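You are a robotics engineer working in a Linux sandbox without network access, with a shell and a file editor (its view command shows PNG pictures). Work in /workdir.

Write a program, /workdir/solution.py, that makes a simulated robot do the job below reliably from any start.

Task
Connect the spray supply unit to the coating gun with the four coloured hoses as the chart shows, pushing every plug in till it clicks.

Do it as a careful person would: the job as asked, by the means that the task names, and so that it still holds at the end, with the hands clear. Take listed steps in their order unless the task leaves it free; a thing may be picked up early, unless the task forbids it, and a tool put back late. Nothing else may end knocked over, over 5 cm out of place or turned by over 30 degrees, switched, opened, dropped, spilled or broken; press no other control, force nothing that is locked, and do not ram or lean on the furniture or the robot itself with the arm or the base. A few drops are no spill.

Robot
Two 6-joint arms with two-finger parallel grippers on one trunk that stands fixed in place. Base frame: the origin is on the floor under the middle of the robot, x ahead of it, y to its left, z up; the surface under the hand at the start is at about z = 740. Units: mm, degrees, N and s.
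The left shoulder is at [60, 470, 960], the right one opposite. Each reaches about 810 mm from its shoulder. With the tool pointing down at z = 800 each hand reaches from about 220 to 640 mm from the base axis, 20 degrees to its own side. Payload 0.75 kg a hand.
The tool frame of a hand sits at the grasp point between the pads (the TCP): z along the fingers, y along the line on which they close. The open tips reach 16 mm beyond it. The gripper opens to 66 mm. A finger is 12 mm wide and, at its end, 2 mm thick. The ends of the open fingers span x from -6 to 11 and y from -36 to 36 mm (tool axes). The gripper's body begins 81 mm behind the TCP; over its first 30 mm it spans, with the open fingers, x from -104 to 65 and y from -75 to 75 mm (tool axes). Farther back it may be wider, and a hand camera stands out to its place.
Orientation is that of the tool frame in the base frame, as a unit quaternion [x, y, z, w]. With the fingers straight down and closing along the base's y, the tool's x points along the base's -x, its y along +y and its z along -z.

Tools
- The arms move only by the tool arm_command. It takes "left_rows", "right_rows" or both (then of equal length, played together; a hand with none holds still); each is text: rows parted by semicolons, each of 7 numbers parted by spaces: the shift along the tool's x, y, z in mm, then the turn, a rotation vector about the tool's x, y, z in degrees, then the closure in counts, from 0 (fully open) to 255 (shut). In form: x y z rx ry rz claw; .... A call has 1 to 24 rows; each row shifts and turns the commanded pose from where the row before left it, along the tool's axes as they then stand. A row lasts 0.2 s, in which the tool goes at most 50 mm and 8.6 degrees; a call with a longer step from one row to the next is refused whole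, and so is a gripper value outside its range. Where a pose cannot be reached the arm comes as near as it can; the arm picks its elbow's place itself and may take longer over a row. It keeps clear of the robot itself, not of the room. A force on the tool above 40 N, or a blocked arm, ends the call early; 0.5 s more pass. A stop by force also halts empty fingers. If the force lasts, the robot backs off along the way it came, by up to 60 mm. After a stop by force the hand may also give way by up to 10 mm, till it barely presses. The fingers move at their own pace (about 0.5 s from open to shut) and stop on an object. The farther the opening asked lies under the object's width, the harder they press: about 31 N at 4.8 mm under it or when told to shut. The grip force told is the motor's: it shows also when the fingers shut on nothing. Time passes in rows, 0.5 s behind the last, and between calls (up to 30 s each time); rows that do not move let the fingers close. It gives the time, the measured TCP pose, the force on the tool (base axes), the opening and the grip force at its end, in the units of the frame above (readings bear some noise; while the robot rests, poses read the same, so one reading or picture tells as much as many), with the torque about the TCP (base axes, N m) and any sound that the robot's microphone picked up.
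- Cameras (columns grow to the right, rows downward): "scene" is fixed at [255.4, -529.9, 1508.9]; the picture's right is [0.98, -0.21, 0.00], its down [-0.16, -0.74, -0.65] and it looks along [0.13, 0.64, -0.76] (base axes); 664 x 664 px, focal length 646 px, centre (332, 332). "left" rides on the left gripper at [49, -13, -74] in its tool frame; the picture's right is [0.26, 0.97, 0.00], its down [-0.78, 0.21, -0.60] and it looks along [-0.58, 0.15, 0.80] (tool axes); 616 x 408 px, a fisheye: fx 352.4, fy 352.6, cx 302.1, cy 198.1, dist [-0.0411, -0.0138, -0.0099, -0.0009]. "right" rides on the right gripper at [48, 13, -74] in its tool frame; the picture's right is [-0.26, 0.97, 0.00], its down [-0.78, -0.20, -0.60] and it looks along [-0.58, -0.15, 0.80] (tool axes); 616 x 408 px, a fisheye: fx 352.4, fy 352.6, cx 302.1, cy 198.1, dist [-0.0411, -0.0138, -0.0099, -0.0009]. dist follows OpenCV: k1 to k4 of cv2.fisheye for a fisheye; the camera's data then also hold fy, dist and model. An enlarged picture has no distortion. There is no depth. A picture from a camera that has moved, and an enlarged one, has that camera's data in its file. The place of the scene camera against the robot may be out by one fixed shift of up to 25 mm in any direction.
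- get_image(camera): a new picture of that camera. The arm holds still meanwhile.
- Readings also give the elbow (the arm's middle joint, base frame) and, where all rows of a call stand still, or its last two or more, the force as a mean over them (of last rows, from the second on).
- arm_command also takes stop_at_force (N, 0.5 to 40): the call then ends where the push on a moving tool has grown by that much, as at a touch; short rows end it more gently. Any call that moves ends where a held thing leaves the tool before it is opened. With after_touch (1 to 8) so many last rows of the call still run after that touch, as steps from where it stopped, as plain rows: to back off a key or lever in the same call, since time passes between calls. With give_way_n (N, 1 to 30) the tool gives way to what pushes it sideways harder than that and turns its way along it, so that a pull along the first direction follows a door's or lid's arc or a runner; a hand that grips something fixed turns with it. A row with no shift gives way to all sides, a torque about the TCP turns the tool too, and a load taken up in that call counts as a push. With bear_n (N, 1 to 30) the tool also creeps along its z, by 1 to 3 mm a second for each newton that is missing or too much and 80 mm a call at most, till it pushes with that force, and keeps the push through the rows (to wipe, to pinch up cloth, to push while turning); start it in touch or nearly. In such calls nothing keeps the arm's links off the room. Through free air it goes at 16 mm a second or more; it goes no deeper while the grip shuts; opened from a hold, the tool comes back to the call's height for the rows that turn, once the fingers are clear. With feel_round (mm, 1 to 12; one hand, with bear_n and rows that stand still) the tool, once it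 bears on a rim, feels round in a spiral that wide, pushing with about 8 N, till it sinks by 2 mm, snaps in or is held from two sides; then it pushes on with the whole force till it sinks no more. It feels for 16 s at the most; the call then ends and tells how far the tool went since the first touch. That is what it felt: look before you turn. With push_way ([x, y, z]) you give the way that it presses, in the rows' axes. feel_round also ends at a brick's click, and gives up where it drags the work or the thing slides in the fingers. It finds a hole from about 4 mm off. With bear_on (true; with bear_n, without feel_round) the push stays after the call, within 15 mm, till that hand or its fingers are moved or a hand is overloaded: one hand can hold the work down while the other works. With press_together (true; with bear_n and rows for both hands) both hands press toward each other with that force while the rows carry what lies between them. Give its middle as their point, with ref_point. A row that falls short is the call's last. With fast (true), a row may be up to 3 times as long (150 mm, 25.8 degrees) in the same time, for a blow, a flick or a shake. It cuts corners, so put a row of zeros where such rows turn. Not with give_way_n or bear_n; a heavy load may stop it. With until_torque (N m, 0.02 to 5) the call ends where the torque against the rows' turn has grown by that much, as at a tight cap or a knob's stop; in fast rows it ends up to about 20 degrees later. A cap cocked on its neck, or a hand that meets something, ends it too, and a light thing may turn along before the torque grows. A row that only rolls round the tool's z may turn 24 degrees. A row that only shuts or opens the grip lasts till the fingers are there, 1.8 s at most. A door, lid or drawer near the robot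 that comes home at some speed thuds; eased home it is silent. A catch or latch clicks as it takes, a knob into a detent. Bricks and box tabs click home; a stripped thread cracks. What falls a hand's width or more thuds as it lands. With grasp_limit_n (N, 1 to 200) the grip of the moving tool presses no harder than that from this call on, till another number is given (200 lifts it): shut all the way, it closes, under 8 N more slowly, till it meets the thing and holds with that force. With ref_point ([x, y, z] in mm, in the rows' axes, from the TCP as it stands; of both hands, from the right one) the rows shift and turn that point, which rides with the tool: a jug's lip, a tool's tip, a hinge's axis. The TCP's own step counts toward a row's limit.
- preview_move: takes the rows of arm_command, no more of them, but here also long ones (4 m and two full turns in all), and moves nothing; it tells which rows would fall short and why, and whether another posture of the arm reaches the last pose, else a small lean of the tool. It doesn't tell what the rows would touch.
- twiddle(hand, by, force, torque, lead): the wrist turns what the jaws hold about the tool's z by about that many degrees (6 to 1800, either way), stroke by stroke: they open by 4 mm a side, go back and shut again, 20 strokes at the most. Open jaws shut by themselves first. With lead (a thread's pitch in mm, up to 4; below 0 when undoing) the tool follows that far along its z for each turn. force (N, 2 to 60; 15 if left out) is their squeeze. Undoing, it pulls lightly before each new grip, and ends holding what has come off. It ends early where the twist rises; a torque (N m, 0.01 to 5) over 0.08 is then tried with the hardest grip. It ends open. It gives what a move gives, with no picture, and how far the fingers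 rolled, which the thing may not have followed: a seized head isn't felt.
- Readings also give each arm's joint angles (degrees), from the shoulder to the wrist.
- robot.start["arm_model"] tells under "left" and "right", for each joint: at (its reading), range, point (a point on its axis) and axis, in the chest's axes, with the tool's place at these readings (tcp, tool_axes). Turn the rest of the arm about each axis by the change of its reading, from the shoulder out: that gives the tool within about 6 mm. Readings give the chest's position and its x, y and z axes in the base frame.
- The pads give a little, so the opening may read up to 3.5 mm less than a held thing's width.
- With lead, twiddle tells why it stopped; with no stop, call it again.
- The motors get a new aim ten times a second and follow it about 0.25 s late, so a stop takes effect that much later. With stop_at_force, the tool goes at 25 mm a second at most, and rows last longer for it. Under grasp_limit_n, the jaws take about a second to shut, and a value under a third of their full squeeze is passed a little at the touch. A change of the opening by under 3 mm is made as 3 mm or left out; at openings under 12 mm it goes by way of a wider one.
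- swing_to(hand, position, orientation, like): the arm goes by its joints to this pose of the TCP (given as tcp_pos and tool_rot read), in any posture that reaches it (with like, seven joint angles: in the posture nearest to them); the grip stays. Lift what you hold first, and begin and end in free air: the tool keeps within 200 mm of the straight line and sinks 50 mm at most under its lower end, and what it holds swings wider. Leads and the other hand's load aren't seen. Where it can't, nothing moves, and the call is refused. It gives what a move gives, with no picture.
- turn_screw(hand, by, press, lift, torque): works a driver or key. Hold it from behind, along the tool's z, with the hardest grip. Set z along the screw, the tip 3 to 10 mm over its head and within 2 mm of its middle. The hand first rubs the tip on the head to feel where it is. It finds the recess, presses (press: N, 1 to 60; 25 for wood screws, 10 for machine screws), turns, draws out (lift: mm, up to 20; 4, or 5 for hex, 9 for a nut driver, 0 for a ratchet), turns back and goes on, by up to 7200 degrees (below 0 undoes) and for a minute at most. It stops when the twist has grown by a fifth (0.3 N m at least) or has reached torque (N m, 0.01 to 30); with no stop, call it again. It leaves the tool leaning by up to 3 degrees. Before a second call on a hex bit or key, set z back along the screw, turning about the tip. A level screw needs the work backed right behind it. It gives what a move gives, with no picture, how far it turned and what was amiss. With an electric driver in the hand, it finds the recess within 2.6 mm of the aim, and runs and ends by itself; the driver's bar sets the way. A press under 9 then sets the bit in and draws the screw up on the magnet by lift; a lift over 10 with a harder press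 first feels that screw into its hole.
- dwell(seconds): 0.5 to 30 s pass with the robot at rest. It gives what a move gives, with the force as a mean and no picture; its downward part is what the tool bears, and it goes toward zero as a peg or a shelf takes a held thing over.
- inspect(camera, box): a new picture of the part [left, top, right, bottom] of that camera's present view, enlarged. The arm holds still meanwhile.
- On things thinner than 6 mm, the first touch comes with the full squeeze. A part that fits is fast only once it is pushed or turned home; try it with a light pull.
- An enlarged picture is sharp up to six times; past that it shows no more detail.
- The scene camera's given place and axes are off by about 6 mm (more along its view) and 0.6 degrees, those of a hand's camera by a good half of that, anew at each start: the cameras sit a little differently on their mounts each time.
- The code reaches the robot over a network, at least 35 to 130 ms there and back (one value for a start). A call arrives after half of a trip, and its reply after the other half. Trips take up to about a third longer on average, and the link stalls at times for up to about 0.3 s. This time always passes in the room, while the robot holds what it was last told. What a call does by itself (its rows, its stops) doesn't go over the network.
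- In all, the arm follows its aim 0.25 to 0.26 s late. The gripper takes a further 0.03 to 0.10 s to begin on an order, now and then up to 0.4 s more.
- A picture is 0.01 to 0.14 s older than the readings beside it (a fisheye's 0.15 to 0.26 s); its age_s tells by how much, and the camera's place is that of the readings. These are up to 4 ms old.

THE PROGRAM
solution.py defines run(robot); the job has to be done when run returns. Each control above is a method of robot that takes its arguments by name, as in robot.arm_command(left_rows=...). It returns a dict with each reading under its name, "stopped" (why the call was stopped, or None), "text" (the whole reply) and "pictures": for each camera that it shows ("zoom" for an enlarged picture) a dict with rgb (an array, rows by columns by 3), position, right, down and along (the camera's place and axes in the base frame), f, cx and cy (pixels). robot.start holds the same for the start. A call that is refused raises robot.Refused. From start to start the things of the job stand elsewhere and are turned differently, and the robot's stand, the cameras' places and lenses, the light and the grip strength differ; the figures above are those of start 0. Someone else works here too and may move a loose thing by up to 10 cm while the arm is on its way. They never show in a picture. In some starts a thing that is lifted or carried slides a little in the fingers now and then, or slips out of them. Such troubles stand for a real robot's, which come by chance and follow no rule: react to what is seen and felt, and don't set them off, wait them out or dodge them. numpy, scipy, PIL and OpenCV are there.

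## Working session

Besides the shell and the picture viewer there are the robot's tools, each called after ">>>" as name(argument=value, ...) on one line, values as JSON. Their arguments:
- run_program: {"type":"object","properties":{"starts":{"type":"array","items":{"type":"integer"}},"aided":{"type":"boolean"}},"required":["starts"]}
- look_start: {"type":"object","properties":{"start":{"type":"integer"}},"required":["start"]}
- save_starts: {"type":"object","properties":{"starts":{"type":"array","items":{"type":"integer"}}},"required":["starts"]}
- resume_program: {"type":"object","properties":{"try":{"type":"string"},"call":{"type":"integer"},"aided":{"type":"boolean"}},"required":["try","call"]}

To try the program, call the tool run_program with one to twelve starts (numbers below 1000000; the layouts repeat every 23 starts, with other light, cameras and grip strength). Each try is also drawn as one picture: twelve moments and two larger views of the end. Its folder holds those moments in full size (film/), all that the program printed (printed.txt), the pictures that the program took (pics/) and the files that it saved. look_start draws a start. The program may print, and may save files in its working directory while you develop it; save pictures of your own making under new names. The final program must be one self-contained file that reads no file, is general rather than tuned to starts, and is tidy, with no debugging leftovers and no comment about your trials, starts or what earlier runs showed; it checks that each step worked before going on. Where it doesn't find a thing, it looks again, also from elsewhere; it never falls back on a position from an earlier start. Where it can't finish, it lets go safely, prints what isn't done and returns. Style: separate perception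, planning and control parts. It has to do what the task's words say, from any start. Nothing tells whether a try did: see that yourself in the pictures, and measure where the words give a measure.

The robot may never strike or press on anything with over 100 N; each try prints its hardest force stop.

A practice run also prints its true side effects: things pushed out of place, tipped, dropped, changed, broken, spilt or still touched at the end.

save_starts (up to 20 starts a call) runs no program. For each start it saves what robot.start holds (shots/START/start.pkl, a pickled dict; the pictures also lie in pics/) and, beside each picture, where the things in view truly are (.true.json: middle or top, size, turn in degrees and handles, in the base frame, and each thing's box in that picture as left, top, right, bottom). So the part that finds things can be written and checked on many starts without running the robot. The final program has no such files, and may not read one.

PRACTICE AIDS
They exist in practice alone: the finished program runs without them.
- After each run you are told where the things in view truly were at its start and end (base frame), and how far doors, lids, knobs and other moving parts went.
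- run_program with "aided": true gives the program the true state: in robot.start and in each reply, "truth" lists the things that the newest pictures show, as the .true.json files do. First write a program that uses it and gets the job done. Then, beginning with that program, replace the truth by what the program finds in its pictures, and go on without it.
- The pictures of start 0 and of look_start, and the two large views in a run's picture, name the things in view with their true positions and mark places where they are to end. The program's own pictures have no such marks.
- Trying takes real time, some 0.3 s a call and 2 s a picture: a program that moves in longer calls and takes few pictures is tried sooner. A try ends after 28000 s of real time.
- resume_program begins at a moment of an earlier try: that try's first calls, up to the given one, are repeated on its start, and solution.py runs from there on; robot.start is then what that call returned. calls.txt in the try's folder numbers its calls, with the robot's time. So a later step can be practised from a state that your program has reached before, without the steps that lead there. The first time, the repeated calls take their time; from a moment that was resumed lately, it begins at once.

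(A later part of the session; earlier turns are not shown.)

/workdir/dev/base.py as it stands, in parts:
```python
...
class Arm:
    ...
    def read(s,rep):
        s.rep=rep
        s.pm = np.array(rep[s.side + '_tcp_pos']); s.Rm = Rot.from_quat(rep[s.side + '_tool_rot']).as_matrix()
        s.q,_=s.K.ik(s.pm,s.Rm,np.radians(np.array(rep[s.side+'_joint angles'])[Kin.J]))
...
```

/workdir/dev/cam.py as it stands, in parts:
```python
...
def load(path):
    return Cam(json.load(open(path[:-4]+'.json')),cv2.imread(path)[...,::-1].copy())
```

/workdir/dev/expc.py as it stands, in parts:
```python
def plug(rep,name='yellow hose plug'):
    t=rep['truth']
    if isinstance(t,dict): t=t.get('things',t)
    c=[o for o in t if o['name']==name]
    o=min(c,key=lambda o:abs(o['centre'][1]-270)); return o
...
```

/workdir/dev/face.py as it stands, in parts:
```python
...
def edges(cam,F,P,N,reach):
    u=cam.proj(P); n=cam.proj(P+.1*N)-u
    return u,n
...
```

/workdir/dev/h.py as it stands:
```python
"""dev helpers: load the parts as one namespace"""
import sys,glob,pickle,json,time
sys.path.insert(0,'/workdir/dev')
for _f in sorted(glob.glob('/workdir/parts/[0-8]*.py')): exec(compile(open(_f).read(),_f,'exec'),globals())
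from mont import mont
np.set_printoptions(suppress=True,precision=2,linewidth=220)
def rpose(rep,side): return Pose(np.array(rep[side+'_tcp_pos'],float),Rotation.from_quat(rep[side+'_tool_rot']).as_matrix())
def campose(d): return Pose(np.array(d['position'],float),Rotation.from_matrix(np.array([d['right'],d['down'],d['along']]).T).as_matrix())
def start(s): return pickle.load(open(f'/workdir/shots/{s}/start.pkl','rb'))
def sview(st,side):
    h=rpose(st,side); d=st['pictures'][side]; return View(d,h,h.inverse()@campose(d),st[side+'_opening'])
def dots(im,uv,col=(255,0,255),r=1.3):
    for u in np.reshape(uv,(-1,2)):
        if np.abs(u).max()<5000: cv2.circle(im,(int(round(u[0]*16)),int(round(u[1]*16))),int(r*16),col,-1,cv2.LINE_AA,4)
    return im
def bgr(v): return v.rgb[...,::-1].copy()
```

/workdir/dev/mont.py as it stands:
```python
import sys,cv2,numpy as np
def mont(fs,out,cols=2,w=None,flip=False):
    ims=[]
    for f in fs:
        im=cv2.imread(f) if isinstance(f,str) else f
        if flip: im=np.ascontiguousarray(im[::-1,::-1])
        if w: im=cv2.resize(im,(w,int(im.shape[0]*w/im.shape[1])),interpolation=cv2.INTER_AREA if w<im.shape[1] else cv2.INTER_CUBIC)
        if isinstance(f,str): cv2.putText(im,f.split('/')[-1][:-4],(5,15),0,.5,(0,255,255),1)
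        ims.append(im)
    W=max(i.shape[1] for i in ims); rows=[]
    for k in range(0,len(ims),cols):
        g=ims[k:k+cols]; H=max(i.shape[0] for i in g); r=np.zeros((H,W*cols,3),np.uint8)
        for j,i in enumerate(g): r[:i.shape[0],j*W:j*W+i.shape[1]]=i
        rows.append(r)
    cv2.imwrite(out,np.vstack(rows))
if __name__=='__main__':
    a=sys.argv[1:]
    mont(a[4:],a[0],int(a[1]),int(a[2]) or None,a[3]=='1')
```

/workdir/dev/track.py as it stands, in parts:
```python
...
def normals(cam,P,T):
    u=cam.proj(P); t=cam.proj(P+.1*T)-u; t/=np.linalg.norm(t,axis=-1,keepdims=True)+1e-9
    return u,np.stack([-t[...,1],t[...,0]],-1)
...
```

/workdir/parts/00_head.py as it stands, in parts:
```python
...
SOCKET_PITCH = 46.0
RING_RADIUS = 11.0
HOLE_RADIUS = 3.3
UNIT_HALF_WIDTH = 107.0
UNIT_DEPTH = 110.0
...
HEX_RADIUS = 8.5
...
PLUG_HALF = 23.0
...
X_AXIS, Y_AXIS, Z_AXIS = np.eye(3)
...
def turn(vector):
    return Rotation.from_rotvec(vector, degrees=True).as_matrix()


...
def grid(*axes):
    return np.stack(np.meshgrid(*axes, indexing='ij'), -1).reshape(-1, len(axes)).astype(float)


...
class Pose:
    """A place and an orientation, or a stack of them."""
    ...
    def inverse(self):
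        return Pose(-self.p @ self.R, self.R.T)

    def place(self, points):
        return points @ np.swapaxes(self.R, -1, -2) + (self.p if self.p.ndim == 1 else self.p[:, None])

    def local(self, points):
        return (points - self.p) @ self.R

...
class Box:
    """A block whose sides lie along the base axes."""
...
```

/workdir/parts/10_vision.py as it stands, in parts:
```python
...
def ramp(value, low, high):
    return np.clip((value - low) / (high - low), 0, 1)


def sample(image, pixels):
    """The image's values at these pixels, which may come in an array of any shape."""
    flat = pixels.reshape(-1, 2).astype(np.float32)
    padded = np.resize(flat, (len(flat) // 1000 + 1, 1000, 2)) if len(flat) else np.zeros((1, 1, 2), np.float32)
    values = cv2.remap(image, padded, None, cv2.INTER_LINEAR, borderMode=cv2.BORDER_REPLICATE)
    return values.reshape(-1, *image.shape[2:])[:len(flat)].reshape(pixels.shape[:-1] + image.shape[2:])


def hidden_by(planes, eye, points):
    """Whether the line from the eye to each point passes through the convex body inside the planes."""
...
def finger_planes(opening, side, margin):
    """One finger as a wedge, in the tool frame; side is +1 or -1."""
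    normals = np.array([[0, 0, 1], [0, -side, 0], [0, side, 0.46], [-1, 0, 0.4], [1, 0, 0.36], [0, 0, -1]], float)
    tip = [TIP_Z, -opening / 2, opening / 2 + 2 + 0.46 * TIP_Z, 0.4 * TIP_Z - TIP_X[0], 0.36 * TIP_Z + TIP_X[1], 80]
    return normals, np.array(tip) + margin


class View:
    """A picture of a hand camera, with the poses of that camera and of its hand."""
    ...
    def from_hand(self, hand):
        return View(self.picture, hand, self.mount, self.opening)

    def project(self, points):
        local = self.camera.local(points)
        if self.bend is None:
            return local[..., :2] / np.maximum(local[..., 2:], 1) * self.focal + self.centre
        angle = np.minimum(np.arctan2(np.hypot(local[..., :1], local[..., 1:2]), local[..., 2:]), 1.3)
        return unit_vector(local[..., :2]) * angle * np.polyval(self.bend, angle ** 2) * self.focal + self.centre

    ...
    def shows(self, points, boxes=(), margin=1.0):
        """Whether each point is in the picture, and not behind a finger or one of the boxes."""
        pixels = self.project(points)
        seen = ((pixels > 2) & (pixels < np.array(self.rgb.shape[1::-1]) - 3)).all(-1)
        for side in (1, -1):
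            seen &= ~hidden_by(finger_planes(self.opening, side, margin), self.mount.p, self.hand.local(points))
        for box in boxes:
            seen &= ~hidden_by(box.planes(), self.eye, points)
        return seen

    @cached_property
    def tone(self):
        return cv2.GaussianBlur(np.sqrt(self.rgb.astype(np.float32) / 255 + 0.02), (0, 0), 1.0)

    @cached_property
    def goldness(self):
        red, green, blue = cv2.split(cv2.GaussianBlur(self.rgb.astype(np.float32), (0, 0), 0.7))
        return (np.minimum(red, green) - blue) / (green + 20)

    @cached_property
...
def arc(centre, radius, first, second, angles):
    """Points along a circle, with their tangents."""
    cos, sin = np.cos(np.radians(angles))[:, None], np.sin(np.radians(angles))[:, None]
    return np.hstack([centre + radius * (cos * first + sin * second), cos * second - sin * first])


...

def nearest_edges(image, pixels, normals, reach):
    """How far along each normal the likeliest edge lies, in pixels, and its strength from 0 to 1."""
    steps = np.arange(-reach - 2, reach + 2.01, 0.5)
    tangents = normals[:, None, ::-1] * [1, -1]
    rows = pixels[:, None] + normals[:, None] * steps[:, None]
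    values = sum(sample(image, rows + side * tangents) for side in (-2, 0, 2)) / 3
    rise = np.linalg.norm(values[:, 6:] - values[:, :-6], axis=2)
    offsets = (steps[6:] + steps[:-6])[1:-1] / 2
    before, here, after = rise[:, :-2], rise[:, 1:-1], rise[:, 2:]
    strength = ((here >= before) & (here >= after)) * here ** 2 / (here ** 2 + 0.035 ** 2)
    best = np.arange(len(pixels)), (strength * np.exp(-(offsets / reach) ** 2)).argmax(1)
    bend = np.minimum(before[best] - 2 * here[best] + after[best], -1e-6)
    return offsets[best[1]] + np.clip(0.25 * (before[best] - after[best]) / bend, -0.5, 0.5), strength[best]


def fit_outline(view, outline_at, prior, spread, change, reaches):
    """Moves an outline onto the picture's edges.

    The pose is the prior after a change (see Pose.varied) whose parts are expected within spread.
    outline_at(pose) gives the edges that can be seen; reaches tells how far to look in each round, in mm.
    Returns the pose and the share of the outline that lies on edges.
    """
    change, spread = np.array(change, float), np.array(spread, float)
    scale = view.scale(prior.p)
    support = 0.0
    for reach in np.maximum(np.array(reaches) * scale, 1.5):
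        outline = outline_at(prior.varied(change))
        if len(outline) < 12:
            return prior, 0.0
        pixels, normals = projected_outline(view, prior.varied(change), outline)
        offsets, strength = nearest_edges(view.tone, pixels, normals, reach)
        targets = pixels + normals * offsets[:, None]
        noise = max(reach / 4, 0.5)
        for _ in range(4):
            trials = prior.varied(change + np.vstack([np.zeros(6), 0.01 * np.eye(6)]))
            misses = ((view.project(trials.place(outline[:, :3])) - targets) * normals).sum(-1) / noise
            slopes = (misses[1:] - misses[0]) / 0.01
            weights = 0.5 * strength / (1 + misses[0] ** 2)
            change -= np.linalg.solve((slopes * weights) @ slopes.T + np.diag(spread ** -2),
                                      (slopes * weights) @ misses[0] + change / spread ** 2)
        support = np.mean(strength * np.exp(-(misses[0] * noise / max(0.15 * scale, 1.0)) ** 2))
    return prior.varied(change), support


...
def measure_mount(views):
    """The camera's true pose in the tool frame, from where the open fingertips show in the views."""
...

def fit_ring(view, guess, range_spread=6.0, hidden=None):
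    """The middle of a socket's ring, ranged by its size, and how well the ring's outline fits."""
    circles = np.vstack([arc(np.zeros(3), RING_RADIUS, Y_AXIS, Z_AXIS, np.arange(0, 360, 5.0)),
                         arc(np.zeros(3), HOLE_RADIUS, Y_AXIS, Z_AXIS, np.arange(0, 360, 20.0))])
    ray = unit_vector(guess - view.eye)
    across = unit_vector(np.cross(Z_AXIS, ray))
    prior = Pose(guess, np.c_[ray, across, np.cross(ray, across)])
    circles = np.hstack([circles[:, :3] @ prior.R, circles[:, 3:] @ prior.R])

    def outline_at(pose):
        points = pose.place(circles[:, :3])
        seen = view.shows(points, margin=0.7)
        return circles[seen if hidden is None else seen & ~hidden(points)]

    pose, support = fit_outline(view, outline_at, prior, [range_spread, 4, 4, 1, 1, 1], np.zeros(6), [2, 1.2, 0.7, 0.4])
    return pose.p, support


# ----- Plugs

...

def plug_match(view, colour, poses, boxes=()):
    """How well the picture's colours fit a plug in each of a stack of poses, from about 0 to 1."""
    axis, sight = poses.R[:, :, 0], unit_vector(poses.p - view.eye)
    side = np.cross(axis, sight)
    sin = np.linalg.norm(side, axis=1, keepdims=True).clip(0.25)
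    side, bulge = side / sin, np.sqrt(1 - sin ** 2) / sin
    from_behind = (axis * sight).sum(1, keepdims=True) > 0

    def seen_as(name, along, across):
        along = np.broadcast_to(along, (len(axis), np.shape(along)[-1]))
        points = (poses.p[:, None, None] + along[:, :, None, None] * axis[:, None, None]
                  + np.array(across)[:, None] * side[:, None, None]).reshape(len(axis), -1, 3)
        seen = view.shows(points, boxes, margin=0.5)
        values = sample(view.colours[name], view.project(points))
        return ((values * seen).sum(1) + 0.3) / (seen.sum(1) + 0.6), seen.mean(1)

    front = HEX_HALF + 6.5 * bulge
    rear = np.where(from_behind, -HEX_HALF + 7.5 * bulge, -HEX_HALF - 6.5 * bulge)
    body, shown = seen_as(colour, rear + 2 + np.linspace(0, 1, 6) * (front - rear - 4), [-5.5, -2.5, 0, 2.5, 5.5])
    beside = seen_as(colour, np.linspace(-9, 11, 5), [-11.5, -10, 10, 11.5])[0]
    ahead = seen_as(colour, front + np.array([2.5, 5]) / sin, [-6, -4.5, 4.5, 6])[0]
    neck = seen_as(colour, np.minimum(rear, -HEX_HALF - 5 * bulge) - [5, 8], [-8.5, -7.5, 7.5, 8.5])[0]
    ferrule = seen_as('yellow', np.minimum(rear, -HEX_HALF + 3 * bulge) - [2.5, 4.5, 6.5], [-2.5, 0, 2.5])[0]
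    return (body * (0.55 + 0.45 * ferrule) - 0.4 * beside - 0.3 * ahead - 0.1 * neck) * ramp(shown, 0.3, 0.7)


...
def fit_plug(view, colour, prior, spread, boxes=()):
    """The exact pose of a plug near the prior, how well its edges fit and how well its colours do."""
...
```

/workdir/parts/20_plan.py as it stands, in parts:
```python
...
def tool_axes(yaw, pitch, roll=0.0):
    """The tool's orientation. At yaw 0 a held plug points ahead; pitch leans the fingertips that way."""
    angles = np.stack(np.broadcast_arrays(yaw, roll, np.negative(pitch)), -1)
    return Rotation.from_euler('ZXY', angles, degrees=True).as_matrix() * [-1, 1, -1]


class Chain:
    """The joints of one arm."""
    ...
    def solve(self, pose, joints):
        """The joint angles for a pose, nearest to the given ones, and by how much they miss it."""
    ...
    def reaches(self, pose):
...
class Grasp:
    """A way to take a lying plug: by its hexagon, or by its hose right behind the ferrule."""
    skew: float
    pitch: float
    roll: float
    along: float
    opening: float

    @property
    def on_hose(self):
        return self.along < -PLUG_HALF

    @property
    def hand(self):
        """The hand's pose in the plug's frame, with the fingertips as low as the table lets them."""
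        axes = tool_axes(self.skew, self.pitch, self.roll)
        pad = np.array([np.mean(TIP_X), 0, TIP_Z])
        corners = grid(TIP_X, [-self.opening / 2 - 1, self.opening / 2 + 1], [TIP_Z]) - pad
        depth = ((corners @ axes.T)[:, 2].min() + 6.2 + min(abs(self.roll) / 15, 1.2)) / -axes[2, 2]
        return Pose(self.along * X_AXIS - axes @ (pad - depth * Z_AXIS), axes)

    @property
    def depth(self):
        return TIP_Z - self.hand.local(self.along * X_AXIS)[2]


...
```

```bash
cd /workdir; python3 - <<'EOF'
import re
f='parts/10_vision.py'; s=open(f).read()
s=s.replace('''    normals = np.array([[0, 0, 1], [0, -side, 0], [0, side, 0.46], [-1, 0, 0.4], [1, 0, 0.36], [0, 0, -1]], float)
    tip = [TIP_Z, -opening / 2, opening / 2 + 2 + 0.46 * TIP_Z, 0.4 * TIP_Z - TIP_X[0], 0.36 * TIP_Z + TIP_X[1], 80]
    return normals, np.array(tip) + margin
''','''    normals = np.array([[0, 0, 1], [0, -side, -0.105], [0, side, 0.46], [-1, 0, 0.39], [1, 0, 0.34], [0, 0, -1]])
    at_tip = np.array([0, -opening / 2, opening / 2 + 2, -TIP_X[0], TIP_X[1], TIP_Z + 62])
    return normals, at_tip + normals[:, 2] * TIP_Z + margin
''')
s=s.replace('''    return (body * (0.55 + 0.45 * ferrule) - 0.4 * beside - 0.3 * ahead - 0.1 * neck) * ramp(shown, 0.3, 0.7)
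''','''    hose = seen_as(colour, np.array([-27, -31, -35]), [-2, 0, 2])[0]
    return (body * (0.4 + 0.4 * ferrule + 0.2 * hose) - 0.4 * beside - 0.3 * ahead - 0.1 * neck) * ramp(shown, 0.3, 0.7)
''')
open(f,'w').write(s)
EOF
python3 dev/t4.py | cut -c1-170
```

```text
[ 43.41 -12.43 -72.11] [ 48.64 -11.61 -74.  ]
0 (408, 616, 3) [352.4 352.6] [288.6 364.1 809. ] 66.1 [ 83.47 -23.19  -2.09]
   true [302.0, 345.0, 747.0] -1.0 90
   fit [298.43 346.56 748.97] 82.51633983896852 axis [0.13 0.99 0.06] in hand [-8.8  -9.56 61.96] [-0.9  -0.02 -0.44] sup 0.92 match 0.95 t 0.21
1 (616, 616, 3) [1079.7 1079.7] [288.6 364.1 809. ] 66.1 [ 83.47 -23.19  -2.09]
   true [302.0, 345.0, 747.0] -1.0 90
   fit [298.15 346.57 748.11] 82.4910029491003 axis [0.13 0.99 0.03] in hand [-9.11 -9.26 62.75] [-0.91 -0.02 -0.42] sup 0.94 match 0.94 t 0.16
2 (408, 616, 3) [352.4 352.6] [260.1 334.2 807.3] 66.1 [-3.11 31.4  -1.75]
   true [302.0, 345.0, 747.0] -1.0 90
   fit [292.36 334.66 748.13] 81.6266003516147 axis [0.15 0.99 0.05] in hand [ 3.3   4.01 67.19] [-0.12  0.99 -0.02] sup 0.81 match 0.95 t 0.20
3 (616, 616, 3) [1079.7 1079.7] [260.1 334.2 807.3] 66.1 [-3.11 31.4  -1.75]
   true [302.0, 345.0, 747.0] -1.0 90
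   fit [292.38 335.15 748.27] 81.9550538671797 axis [0.14 0.99 0.05] in hand [ 3.23  4.5  67.06] [-0.12  0.99 -0.03] sup 0.86 match 0.95 t 0.19
4 (408, 616, 3) [352.4 352.6] [300.  319.4 797.7] 33.0 [85.57 17.55 -1.04]
   true [302.0, 345.0, 747.0] -1.0 90
   fit [305.89 337.14 750.89] 81.97207487776214 axis [ 0.14  0.99 -0.02] in hand [-3.16 -3.66 50.17] [-0.94 -0.06  0.32] sup 0.85 match 0.87 t 0.24
5 (408, 616, 3) [352.4 352.6] [299.8 335.6 768.9] 33.0 [84.13 17.37 -1.89]
   true [302.0, 345.0, 747.0] -1.0 90
   fit [303.17 337.64 749.53] 81.63013245380786 axis [ 0.15  0.99 -0.01] in hand [ 3.54 -2.5  19.28] [-0.95 -0.04  0.31] sup 0.85 match 0.92 t 0.20
6 (408, 616, 3) [352.4 352.6] [298.1 334.2 758.1] 33.9 [83.   17.18 -2.31]
   true [302.0, 345.0, 747.0] -1.0 90
   fit [303.01 337.13 748.72] 81.40853038147262 axis [ 0.15  0.99 -0.01] in hand [-0.52 -4.14 10.16] [-0.95 -0.03  0.31] sup 0.93 match 0.95 t 0.24
7 (408, 616, 3) [352.4 352.6] [293.8 334.7 758. ] 30.5 [84.26 16.94 -1.69]
   true [289.0, 346.0, 747.0] 1.0 90
   fit [290.36 339.36 748.55] 83.07687456220636 axis [ 0.12  0.99 -0.01] in hand [-1.39  4.17 10.18] [-0.95 -0.02  0.3 ] sup 0.81 match 0.84 t 0.21
8 (408, 616, 3) [352.4 352.6] [291.1 333.7 800.2] 16.0 [85.38 16.69 -0.22]
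   true [290.0, 344.0, 789.0] 1.0 90
   fit [291.92 339.05 790.47] 82.61201976064562 axis [ 0.13  0.99 -0.01] in hand [-2.38 -0.35 10.87] [-0.95 -0.05  0.3 ] sup 0.78 match 0.88 t 0.25
9 (616, 616, 3) [1050.1 1050.1] [291.1 333.7 800.2] 16.0 [85.38 16.69 -0.22]
   true [290.0, 344.0, 789.0] 1.0 90
   fit [291.67 339.26 790.43] 82.96077349065358 axis [ 0.12  0.99 -0.01] in hand [-2.55 -0.08 10.97] [-0.95 -0.04  0.3 ] sup 0.90 match 0.86 t 0.29
10 (408, 616, 3) [352.4 352.6] [377.6 278.6 820.7] 16.0 [23.63 17.98  1.66]
   true [384.0, 288.0, 809.0] -61.0 90
   fit [382.58 280.8  811.15] 21.482019776474683 axis [0.93 0.37 0.01] in hand [-2.23 -0.26 10.76] [-0.95 -0.04  0.3 ] sup 0.79 match 0.88 t 0.32
11 (408, 616, 3) [352.4 352.6] [413.7 263.6 794.6] 16.0 [-5.51 16.38  1.95]
   true [422.0, 270.0, 782.0] -90.0 88
   fit [419.02 263.15 784.87] -7.476588082277101 axis [ 0.99 -0.13 -0.01] in hand [-2.37 -0.26 10.84] [-0.96 -0.03  0.29] sup 0.80 match 0.88 t 0.29
   rings [[506.5 250.  791.5]]
    ring [509.8  249.91 790.45] 0.8691216225823003
12 (616, 616, 3) [1050.1 1050.1] [413.7 263.6 794.6] 16.0 [-5.51 16.38  1.95]
   true [422.0, 270.0, 782.0] -90.0 88
   fit [419.13 263.41 784.82] -7.146410525014783 axis [ 0.99 -0.12 -0.02] in hand [-2.45 -0.   10.92] [-0.95 -0.03  0.3 ] sup 0.82 match 0.86 t 0.31
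   rings []
13 (408, 616, 3) [352.4 352.6] [449.5 264.1 793.9] 16.0 [-6.02 16.93  2.41]
   true [458.0, 270.0, 782.0] -90.0 89
   fit [454.58 263.64 784.42] -7.858626505579148 axis [ 0.99 -0.14 -0.01] in hand [-2.12 -0.32 10.55] [-0.95 -0.03  0.3 ] sup 0.78 match 0.88 t 0.29
   rings [[506.5 255.  790.5]]
    ring [509.64 255.43 789.72] 0.8148362511527385
14 (408, 616, 3) [352.4 352.6] [464.7 264.3 793.7] 16.0 [-6.13 17.15  2.43]
   true [473.0, 270.0, 781.0] -90.0 89
   fit [470.33 263.96 783.68] -7.708616187025119 axis [ 0.99 -0.13 -0.01] in hand [-2.43 -0.17 11.24] [-0.95 -0.03  0.3 ] sup 0.77 match 0.88 t 0.29
   rings [[506.5 257.  790.5]]
    ring [509.64 257.2  788.93] 0.7577822615036993
15 (616, 616, 3) [596.1 596.1] [464.7 264.3 793.7] 16.0 [-6.13 17.15  2.43]
   true [473.0, 270.0, 782.0] -90.0 89
   fit [470.25 264.11 783.99] -7.648995079324078 axis [ 0.99 -0.13 -0.  ] in hand [-2.42 -0.01 10.92] [-0.95 -0.03  0.3 ] sup 0.83 match 0.88 t 0.27
   rings [[506.5 257.  790.5]]
    ring [510.   257.51 788.85] 0.615013947406594
```

View /workdir/tmp/m.png

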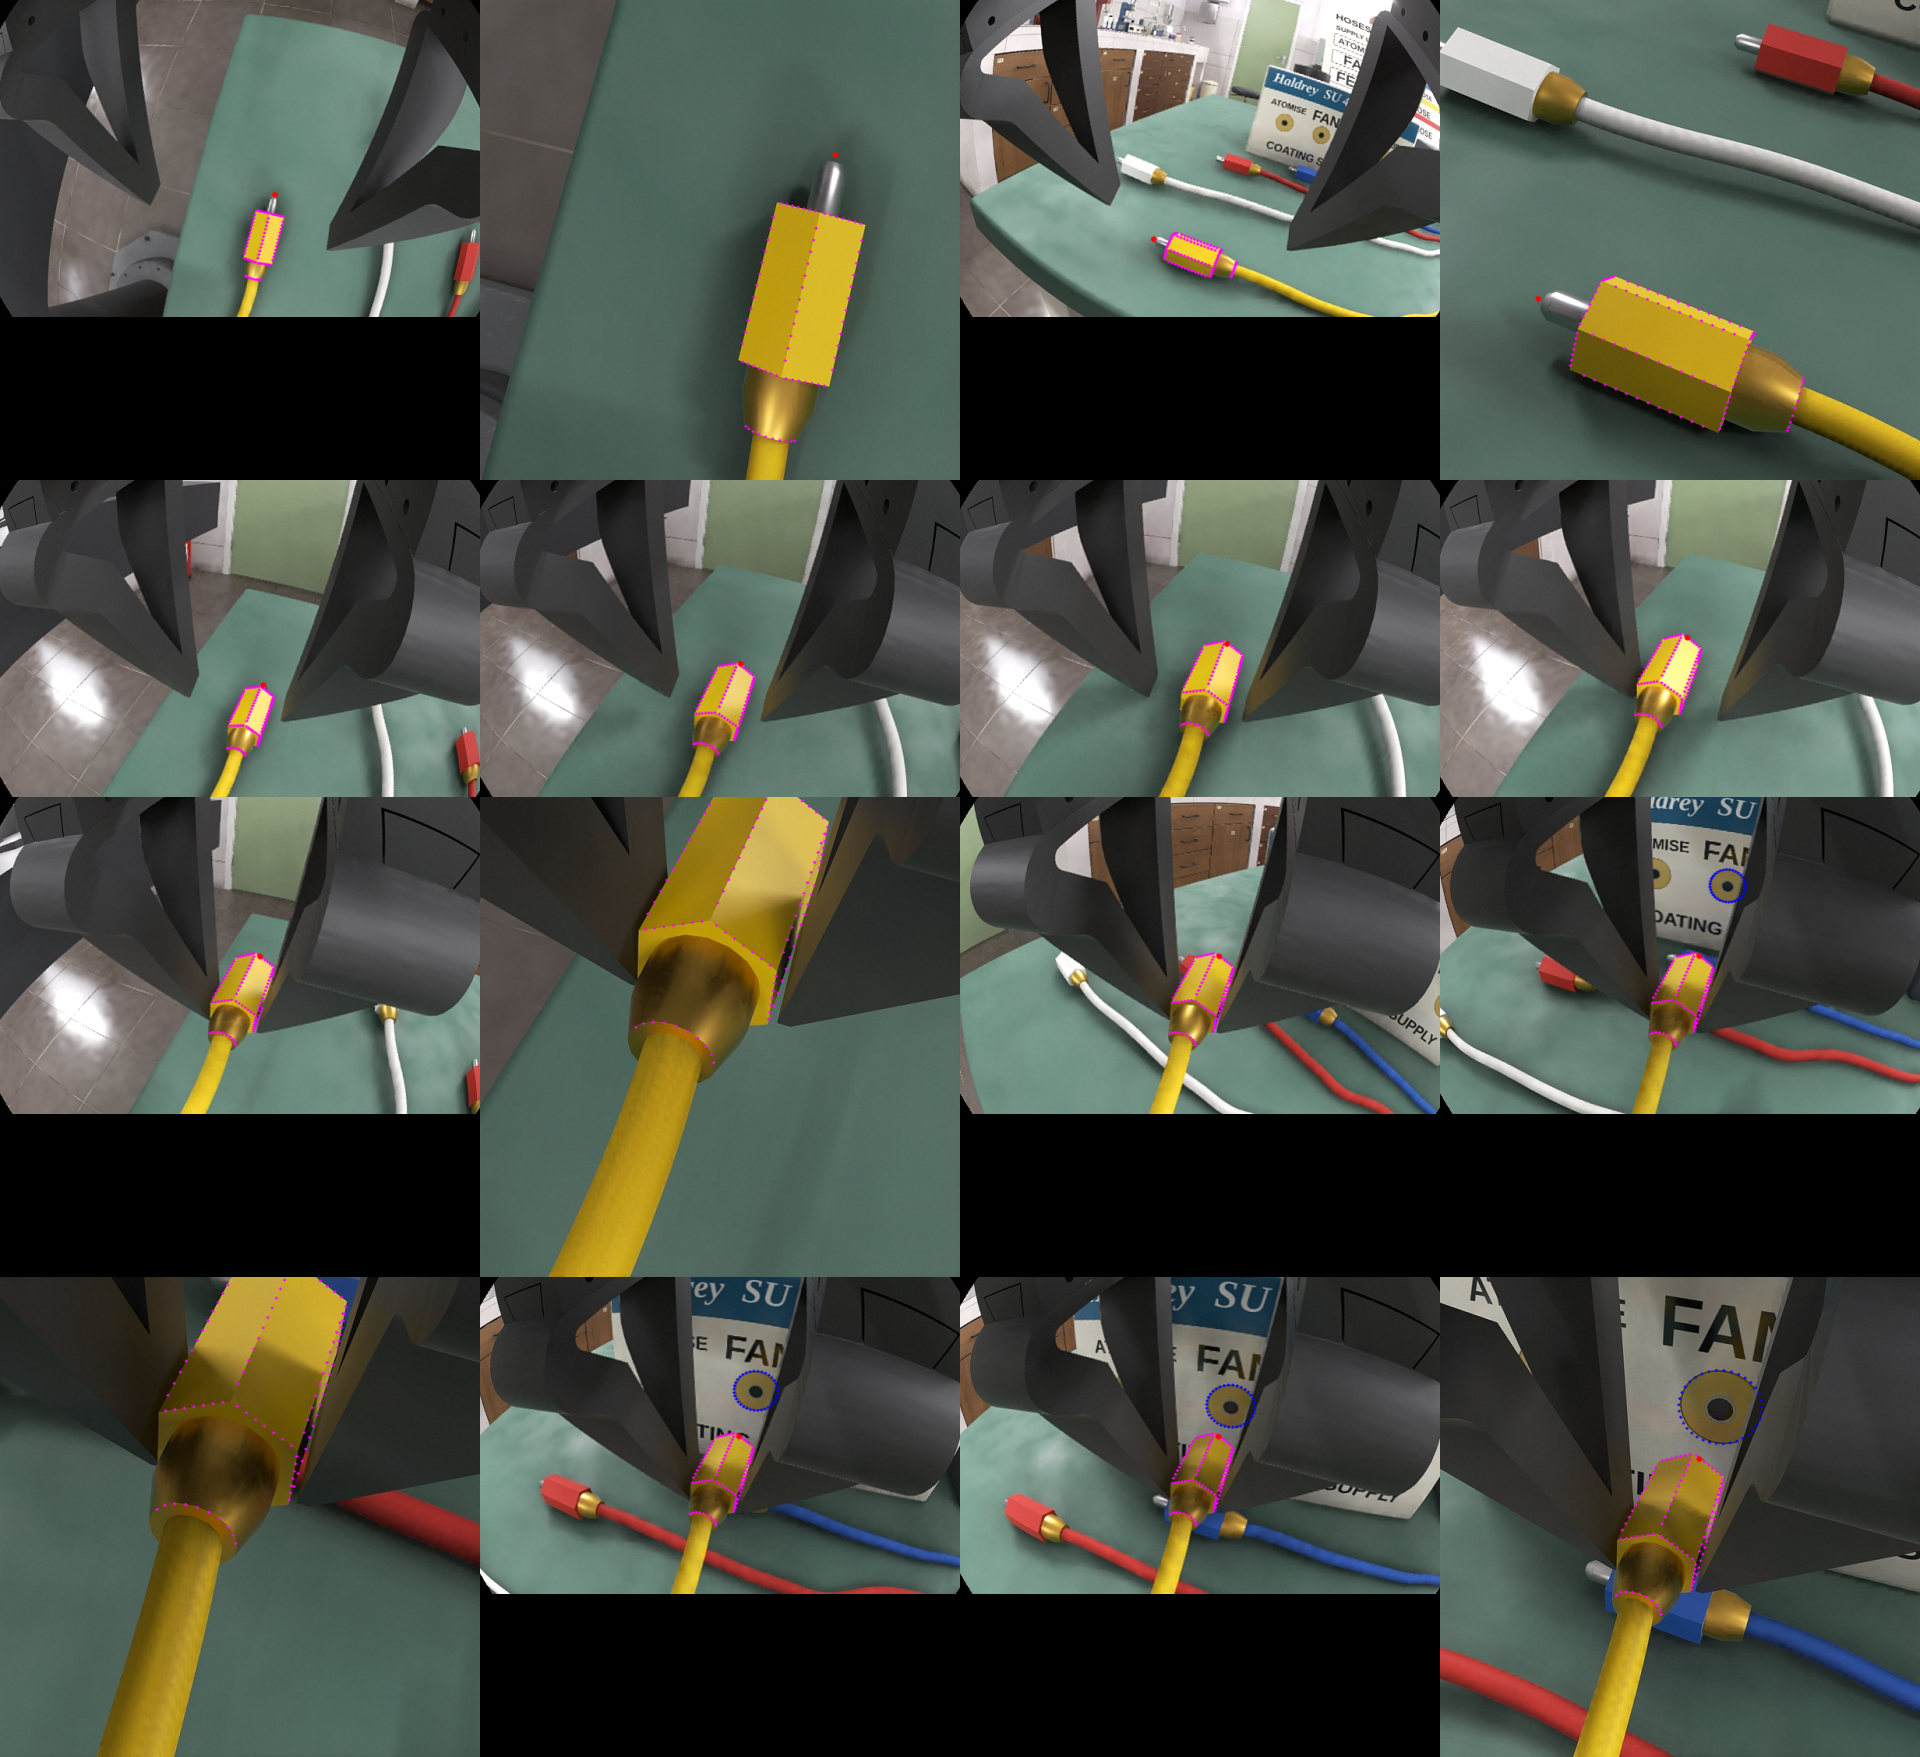

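```bash
cd /workdir; cat > dev/t7.py <<'EOF'
from h import *
L=pickle.load(open('runs/007_start0/log.pkl','rb'))
st=start(0); v0=sview(st,'left')
pics=[e for e in L if e[0]=='pic' and e[1]=='left']
def mk(e,m=None):
    h=rpose(e[3],'left'); return View(e[2],h,m if m is not None else h.inverse()@campose(e[2]),e[3]['left_opening'])
m=measure_mount([v0]+[mk(e) for e in pics[:3] if 'dist' in e[2]])
v=mk(pics[15],m); v=v.from_hand(Pose(v.hand.p+[2.7,5.9,-2.4],turn([0,0,7.5])@v.hand.R))
g=Grasp(0,22,0,-3,28).hand; p,su,ma=fit_plug(v,'yellow',v.hand@g.inverse(),[4,.7,3,3,8]); print(p.p,p.R[:,0])
for e in pics[13:]:
    o=[o for o in (e[4].get('things') if isinstance(e[4],dict) else e[4]) if o['name']=='yellow hose plug']; print(o)
ys=np.arange(-20,20,.05); pts=np.array([506.5,268.5,790.5])+grid([0],ys,ys).reshape(800,800,3)
im=sample(v.rgb,v.project(pts)).transpose(1,0,2)[::-1,::-1,::-1].copy()
im=np.clip(im*1.8,0,255).astype(np.uint8)
for r in (3,10,11): cv2.circle(im,(400,400),r*20,(255,0,255),1)
cv2.imwrite('tmp/m.png',im)
EOF
python3 dev/t7.py
```

```text
[472.93 270.74 781.59] [ 1. -0. -0.]
[{'name': 'yellow hose plug', 'centre': [458.0, 270.0, 782.0], 'size': [17.0, 15.0, 46.0], 'yaw': -90.0, 'tilt': 89, 'foot_top_z': [773.0, 790.0]}, {'name': 'yellow hose plug', 'centre': [287.0, -136.0, 749.0], 'size': [17.0, 15.0, 46.0], 'yaw': -173.0, 'tilt': 91, 'foot_top_z': [740.0, 758.0]}]
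[{'name': 'yellow hose plug', 'centre': [473.0, 270.0, 781.0], 'size': [17.0, 15.0, 46.0], 'yaw': -90.0, 'tilt': 89, 'foot_top_z': [773.0, 790.0]}, {'name': 'yellow hose plug', 'centre': [284.0, -130.0, 749.0], 'size': [17.0, 15.0, 46.0], 'yaw': -176.0, 'tilt': 90, 'foot_top_z': [740.0, 758.0]}]
[{'name': 'yellow hose plug', 'centre': [473.0, 270.0, 782.0], 'size': [17.0, 15.0, 46.0], 'yaw': -90.0, 'tilt': 89, 'foot_top_z': [773.0, 790.0]}, {'name': 'yellow hose plug', 'centre': [284.0, -130.0, 749.0], 'size': [17.0, 15.0, 46.0], 'yaw': -176.0, 'tilt': 90, 'foot_top_z': [740.0, 758.0]}]
```

View /workdir/tmp/m.png

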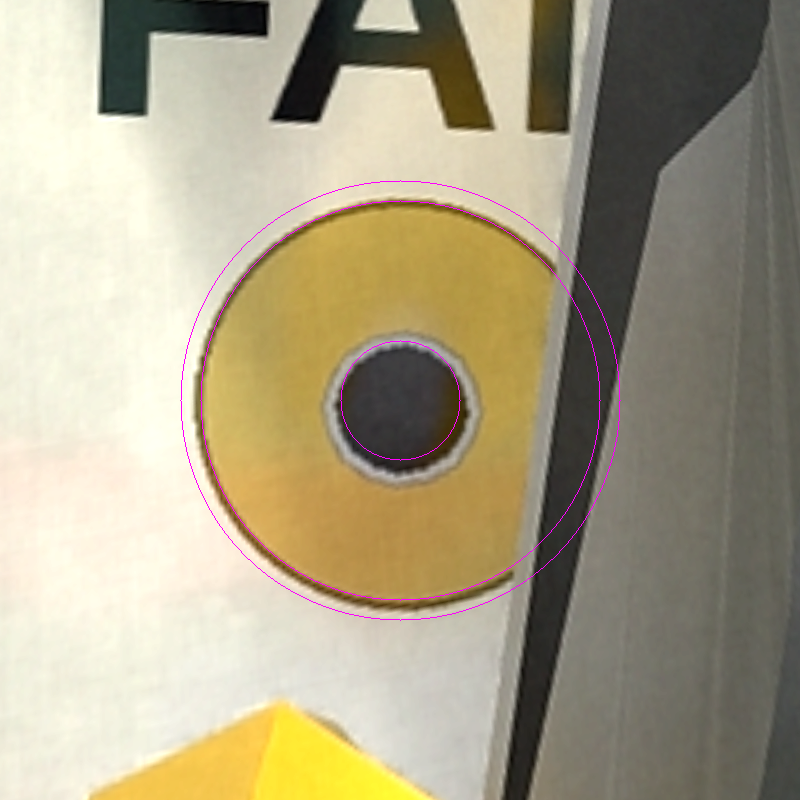

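```bash
cd /workdir; python3 - <<'EOF'
f='parts/00_head.py'; s=open(f).read()
s=s.replace("RING_RADIUS = 11.0\nHOLE_RADIUS = 3.3\n","RING_RADIUS = {'supply': 10.3, 'gun': 10.0}  # the ring's dark rim shows only on the light face\n")
open(f,'w').write(s)
f='parts/10_vision.py'; s=open(f).read()
s=s.replace("def nearest_edges(image, pixels, normals, reach):","def nearest_edges(image, pixels, normals, reach, faint):")
s=s.replace("(here ** 2 + 0.035 ** 2)","(here ** 2 + faint ** 2)")
s=s.replace("def fit_outline(view, outline_at, prior, spread, change, reaches):","def fit_outline(view, outline_at, prior, spread, change, reaches, faint=0.035):")
s=s.replace("    Returns the pose and the share of the outline that lies on edges.","    An edge with the contrast faint counts half. Returns the pose and the share of the outline that lies on edges.")
s=s.replace("nearest_edges(view.tone, pixels, normals, reach)","nearest_edges(view.tone, pixels, normals, reach, faint)")
a=s.index("def fit_ring("); b=s.index("# ----- Plugs")
s=s[:a]+'''def fit_ring(view, guess, radius, hidden):
    """The middle of a socket's ring, ranged by its size, and how well the ring's outline fits."""
    circle = arc(np.zeros(3), radius, Y_AXIS, Z_AXIS, np.arange(0, 360, 3.0))

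    def outline_at(pose):
        points = pose.place(circle[:, :3])
        return circle[view.shows(points) & ~hidden(points)]

    pose, support = fit_outline(view, outline_at, Pose(guess), [6, 6, 6, 1, 1, 0.1], np.zeros(6),
                                [2, 1.4, 1, 0.7, 0.6], faint=0.15)
    return pose.p, support


'''+s[b:]
s=s.replace('''def plug_match(view''','''def behind_plug(view, plug):
    """A test for whether the plug hides points from the view."""
    half = np.array([PLUG_HALF - 4, HEX_RADIUS, HEX_RADIUS])
    planes = Box(-half - 8 * X_AXIS, half - 5 * X_AXIS).planes(0.7)
    return lambda points: hidden_by(planes, plug.local(view.eye), plug.local(points))


def plug_match(view''')
open(f,'w').write(s)
f='parts/20_plan.py'; s=open(f).read()
s=s.replace("    @property\n    def hand(self):","    @cached_property\n    def hand(self):").replace("    @property\n    def depth(self):","    @cached_property\n    def depth(self):")
open(f,'w').write(s)
EOF
python3 - <<'EOF'
import sys; sys.path.insert(0,'/workdir/dev')
from h import *
st=start(0); print(st.keys()); print(st['text'][:1500]); print(st['arm_model']['left'])
for s in range(23):
    st=start(s); print(s, st['left_tcp_pos'], st['right_tcp_pos'], st['chest position'], st['chest axes'][0])
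EOF
```

```text
dict_keys(['stopped', 'text', 't', 'left_tcp_pos', 'left_tool_rot', 'left_force', 'left_moment', 'left_opening', 'left_gripper_force', 'left_joint angles', 'left_elbow', 'right_tcp_pos', 'right_tool_rot', 'right_force', 'right_moment', 'right_opening', 'right_gripper_force', 'right_joint angles', 'right_elbow', 'chest position', 'chest axes', 'pictures', 'arm_model'])
t: 0.0
left_tcp_pos: [320.5, 269.5, 1063.5]
left_tool_rot: [0.0, 1.0, 0.004, -0.003]
left_force: [0.5, 0.8, 0.7]
left_moment: [0.0, 0.0, -0.02]
left_opening: 66.1
left_gripper_force: 0.1
left_joint angles: [37.6, -5.5, 0.0, 95.7, 0.0, 90.3, 37.5]
left_elbow: [84.0, 451.0, 1264.1]
right_tcp_pos: [289.1, -23.3, 1069.7]
right_tool_rot: [0.0, 1.0, -0.006, -0.003]
right_force: [1.2, 2.0, 1.0]
right_moment: [-0.07, 0.04, -0.04]
right_opening: 66.1
right_gripper_force: 0.1
right_joint angles: [62.8, 35.2, 0.0, 35.7, 0.0, 109.9, 62.7]
right_elbow: [161.1, -273.0, 1171.0]
chest position: [0.1, 0.0, 960.0]
chest axes: [[1.0, 0.0, 0.0], [0.0, 1.0, 0.0], [0.0, 0.0, 1.0]]
{'at': [37.6, -5.5, 0.0, 95.72, -0.03, 90.33, 37.51], 'range': [[-175.0, 175.0], [-104.0, 70.0], [0.0, 0.0], [2.0, 178.0], [-175.0, 175.0], [-105.0, 126.0], [-175.0, 175.0]], 'point': [[60.0, 470.0, -48.0], [60.0, 470.0, 0.0], [60.0, 470.0, 0.0], [84.2, 451.4, 304.3], [242.6, 329.4, 303.6], [321.9, 268.4, 303.2], [321.1, 269.0, 198.4]], 'axis': [[0.0, 0.0, -1.0], [0.6101, 0.7923, 0.0], [0.0, 0.0, 0.0], [0.6101, 0.7923, 0.0], [-0.7923, 0.6101, 0.0039], [0.6101, 0.7923, 0.0005], [0.0074, -0.0063, 1.0]], 'slides': [False, False, False, False, False, False, False], 'tcp': [320.5, 269.6, 103.4], 'tool_axes': [[-1.0, 0.0007, 0.0066], [0.0007, 1.0, 0.0063], [-0.0066, 0.0063, -1.0]]}
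0 [320.5, 269.5, 1063.5] [289.1, -23.3, 1069.7] [0.1, 0.0, 960.0] [1.0, 0.0, 0.0]
1 [338.3, 105.6, 1026.4] [313.9, -164.8, 1091.2] [0.1, -0.2, 960.0] [1.0, 0.0, 0.0]
2 [417.1, 284.6, 1027.6] [281.3, -70.5, 1067.3] [0.0, 0.1, 960.0] [1.0, 0.0, 0.0]
3 [330.2, 256.8, 1056.7] [343.2, -85.2, 1025.8] [-0.0, -0.1, 960.1] [1.0, 0.0, 0.0]
4 [298.4, 293.1, 1144.3] [288.7, -28.1, 1077.8] [0.2, 0.2, 959.8] [1.0, 0.0, 0.0]
5 [312.1, 332.9, 1077.0] [353.7, -14.4, 1024.0] [0.1, -0.0, 959.9] [1.0, 0.0004, 0.0]
6 [282.7, 214.3, 1121.1] [289.8, -10.3, 1025.6] [-0.1, -0.3, 959.9] [1.0, 0.0, 0.0]
7 [365.0, 204.2, 1027.0] [334.6, -115.8, 1026.6] [-0.0, 0.1, 960.1] [1.0, 0.0, 0.0]
8 [313.7, 165.6, 1083.9] [281.8, -68.6, 1097.2] [-0.1, -0.1, 960.2] [1.0, 0.0004, 0.0]
9 [308.8, 174.6, 1114.1] [276.4, -87.6, 1085.6] [-0.2, 0.3, 959.9] [1.0, 0.0, 0.0]
10 [358.9, 462.0, 1088.1] [289.6, 1.1, 1025.3] [0.1, -0.0, 959.9] [1.0, 0.0004, 0.0]
11 [343.1, 240.0, 1077.9] [288.5, -29.3, 1048.0] [0.1, 0.0, 960.0] [1.0, 0.0004, 0.0]
12 [276.7, 221.2, 1155.1] [286.1, -50.1, 1072.2] [0.1, 0.1, 960.1] [1.0, 0.0004, 0.0]
13 [310.8, 280.7, 1125.2] [288.0, -36.4, 1073.3] [0.1, -0.1, 959.9] [1.0, 0.0, 0.0]
14 [386.9, 331.5, 1079.9] [352.5, -36.1, 1025.5] [0.1, -0.1, 960.0] [1.0, 0.0004, 0.0]
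15 [371.2, 194.2, 1027.7] [323.8, -143.8, 1027.1] [-0.1, -0.1, 960.0] [1.0, 0.0, 0.0]
16 [363.6, 380.4, 1126.7] [289.7, 12.9, 1025.2] [0.1, 0.2, 959.9] [1.0, 0.0, 0.0]
17 [324.4, 142.2, 1026.8] [365.7, -203.7, 1026.9] [-0.1, 0.2, 960.0] [1.0, 0.0, 0.0]
18 [314.9, 162.8, 1049.9] [343.2, -85.7, 1026.1] [-0.1, -0.1, 960.1] [1.0, 0.0, 0.0]
19 [285.6, 209.4, 1129.2] [341.2, -94.1, 1026.2] [0.0, -0.1, 960.0] [1.0, 0.0004, 0.0]
20 [272.3, 100.9, 1098.1] [335.0, -114.4, 1026.0] [0.0, -0.2, 960.0] [1.0, 0.0, 0.0]
21 [302.8, 184.8, 1120.4] [334.5, -116.0, 1026.8] [0.0, -0.0, 960.0] [1.0, 0.0, 0.0]
22 [316.6, 273.7, 1103.1] [281.0, -71.4, 1063.9] [0.1, -0.1, 959.8] [1.0, 0.0, 0.0]
```

```bash
cd /workdir; cat > dev/t8.py <<'EOF'
from h import *
st=start(0); c=Chain(st,'left')
for pitch in (-20,0,25):
  for z in (870,960,1020):
    row=[]
    for r in (150,200,250,300,400,500,550,600):
        p=Pose(np.array([60+r*.7,470-r*.71,z]),tool_axes(0,pitch)); q,m=c.solve(p,c.rest)
        row.append('%d:%s(%d,%d,%d)'%(r,'ok' if c.reaches(p) else '--',q[1],q[2],q[4]))
    print(pitch,z,' '.join(row))
for p in ([250,480,1000],[250,560,980],[200,650,950],[300,560,960]):
    P=Pose(np.array(p,float),tool_axes(0,0)); print(p,c.reaches(P),c.solve(P,c.rest))
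EOF
python3 dev/t8.py; python3 dev/mont.py tmp/m.png 4 480 0 shots/{1,5,10,11,14,16,20,22}/pics/000_scene.png
```

```text
-20 870 150:ok(-13,147,63) 200:ok(-4,138,63) 250:ok(3,128,65) 300:ok(10,117,68) 400:ok(26,92,77) 500:ok(45,57,92) 550:--(69,10,114) 600:--(64,21,105)
-20 960 150:ok(-25,136,86) 200:ok(-15,128,83) 250:ok(-6,119,83) 300:ok(2,109,84) 400:ok(20,84,91) 500:--(43,44,106) 550:--(59,14,119) 600:--(60,13,113)
-20 1020 150:ok(-29,127,98) 200:ok(-19,119,96) 250:ok(-9,111,95) 300:ok(0,101,95) 400:ok(18,75,101) 500:--(48,24,122) 550:--(62,-3,130) 600:--(61,1,123)
0 870 150:ok(-27,155,52) 200:ok(-16,147,49) 250:ok(-7,137,49) 300:ok(1,127,51) 400:ok(17,105,57) 500:ok(34,76,69) 550:ok(45,56,78) 600:--(74,0,106)
0 960 150:ok(-38,142,76) 200:ok(-27,135,71) 250:ok(-17,127,69) 300:ok(-7,118,69) 400:ok(10,96,73) 500:ok(29,66,84) 550:--(43,42,94) 600:--(58,15,105)
0 1020 150:ok(-40,131,88) 200:ok(-30,125,84) 250:ok(-20,118,81) 300:ok(-10,109,81) 400:ok(7,87,84) 500:ok(29,55,95) 550:--(53,10,115) 600:--(62,-4,115)
25 870 150:ok(-35,164,50) 200:ok(-23,157,42) 250:ok(-13,148,38) 300:ok(-4,139,37) 400:ok(10,119,40) 500:ok(25,94,47) 550:ok(34,79,52) 600:ok(44,60,60)
25 960 150:ok(-48,150,74) 200:ok(-36,145,64) 250:ok(-26,138,58) 300:ok(-16,130,55) 400:ok(1,111,54) 500:ok(19,86,60) 550:ok(28,71,65) 600:ok(41,49,73)
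25 1020 150:ok(-50,139,85) 200:ok(-39,135,76) 250:ok(-29,129,70) 300:ok(-19,121,66) 400:ok(-1,103,65) 500:ok(16,78,70) 550:ok(27,61,75) 600:--(43,34,86)
[250, 480, 1000] True (array([ -3.01, -31.52, 130.55,  -0.  ,  81.01,  -3.06]), np.float64(7.642254397477368e-05))
[250, 560, 980] True (array([-25.35, -26.43, 130.98,  -0.02,  75.49, -25.39]), np.float64(0.0016074937391288588))
[200, 650, 950] True (array([-52.13, -20.71, 132.61,  -0.04,  68.12, -52.17]), np.float64(0.0005499721254559731))
[300, 560, 960] True (array([-20.56, -15.87, 126.37,  -0.02,  69.54, -20.6 ]), np.float64(8.007038973928961e-05))
```

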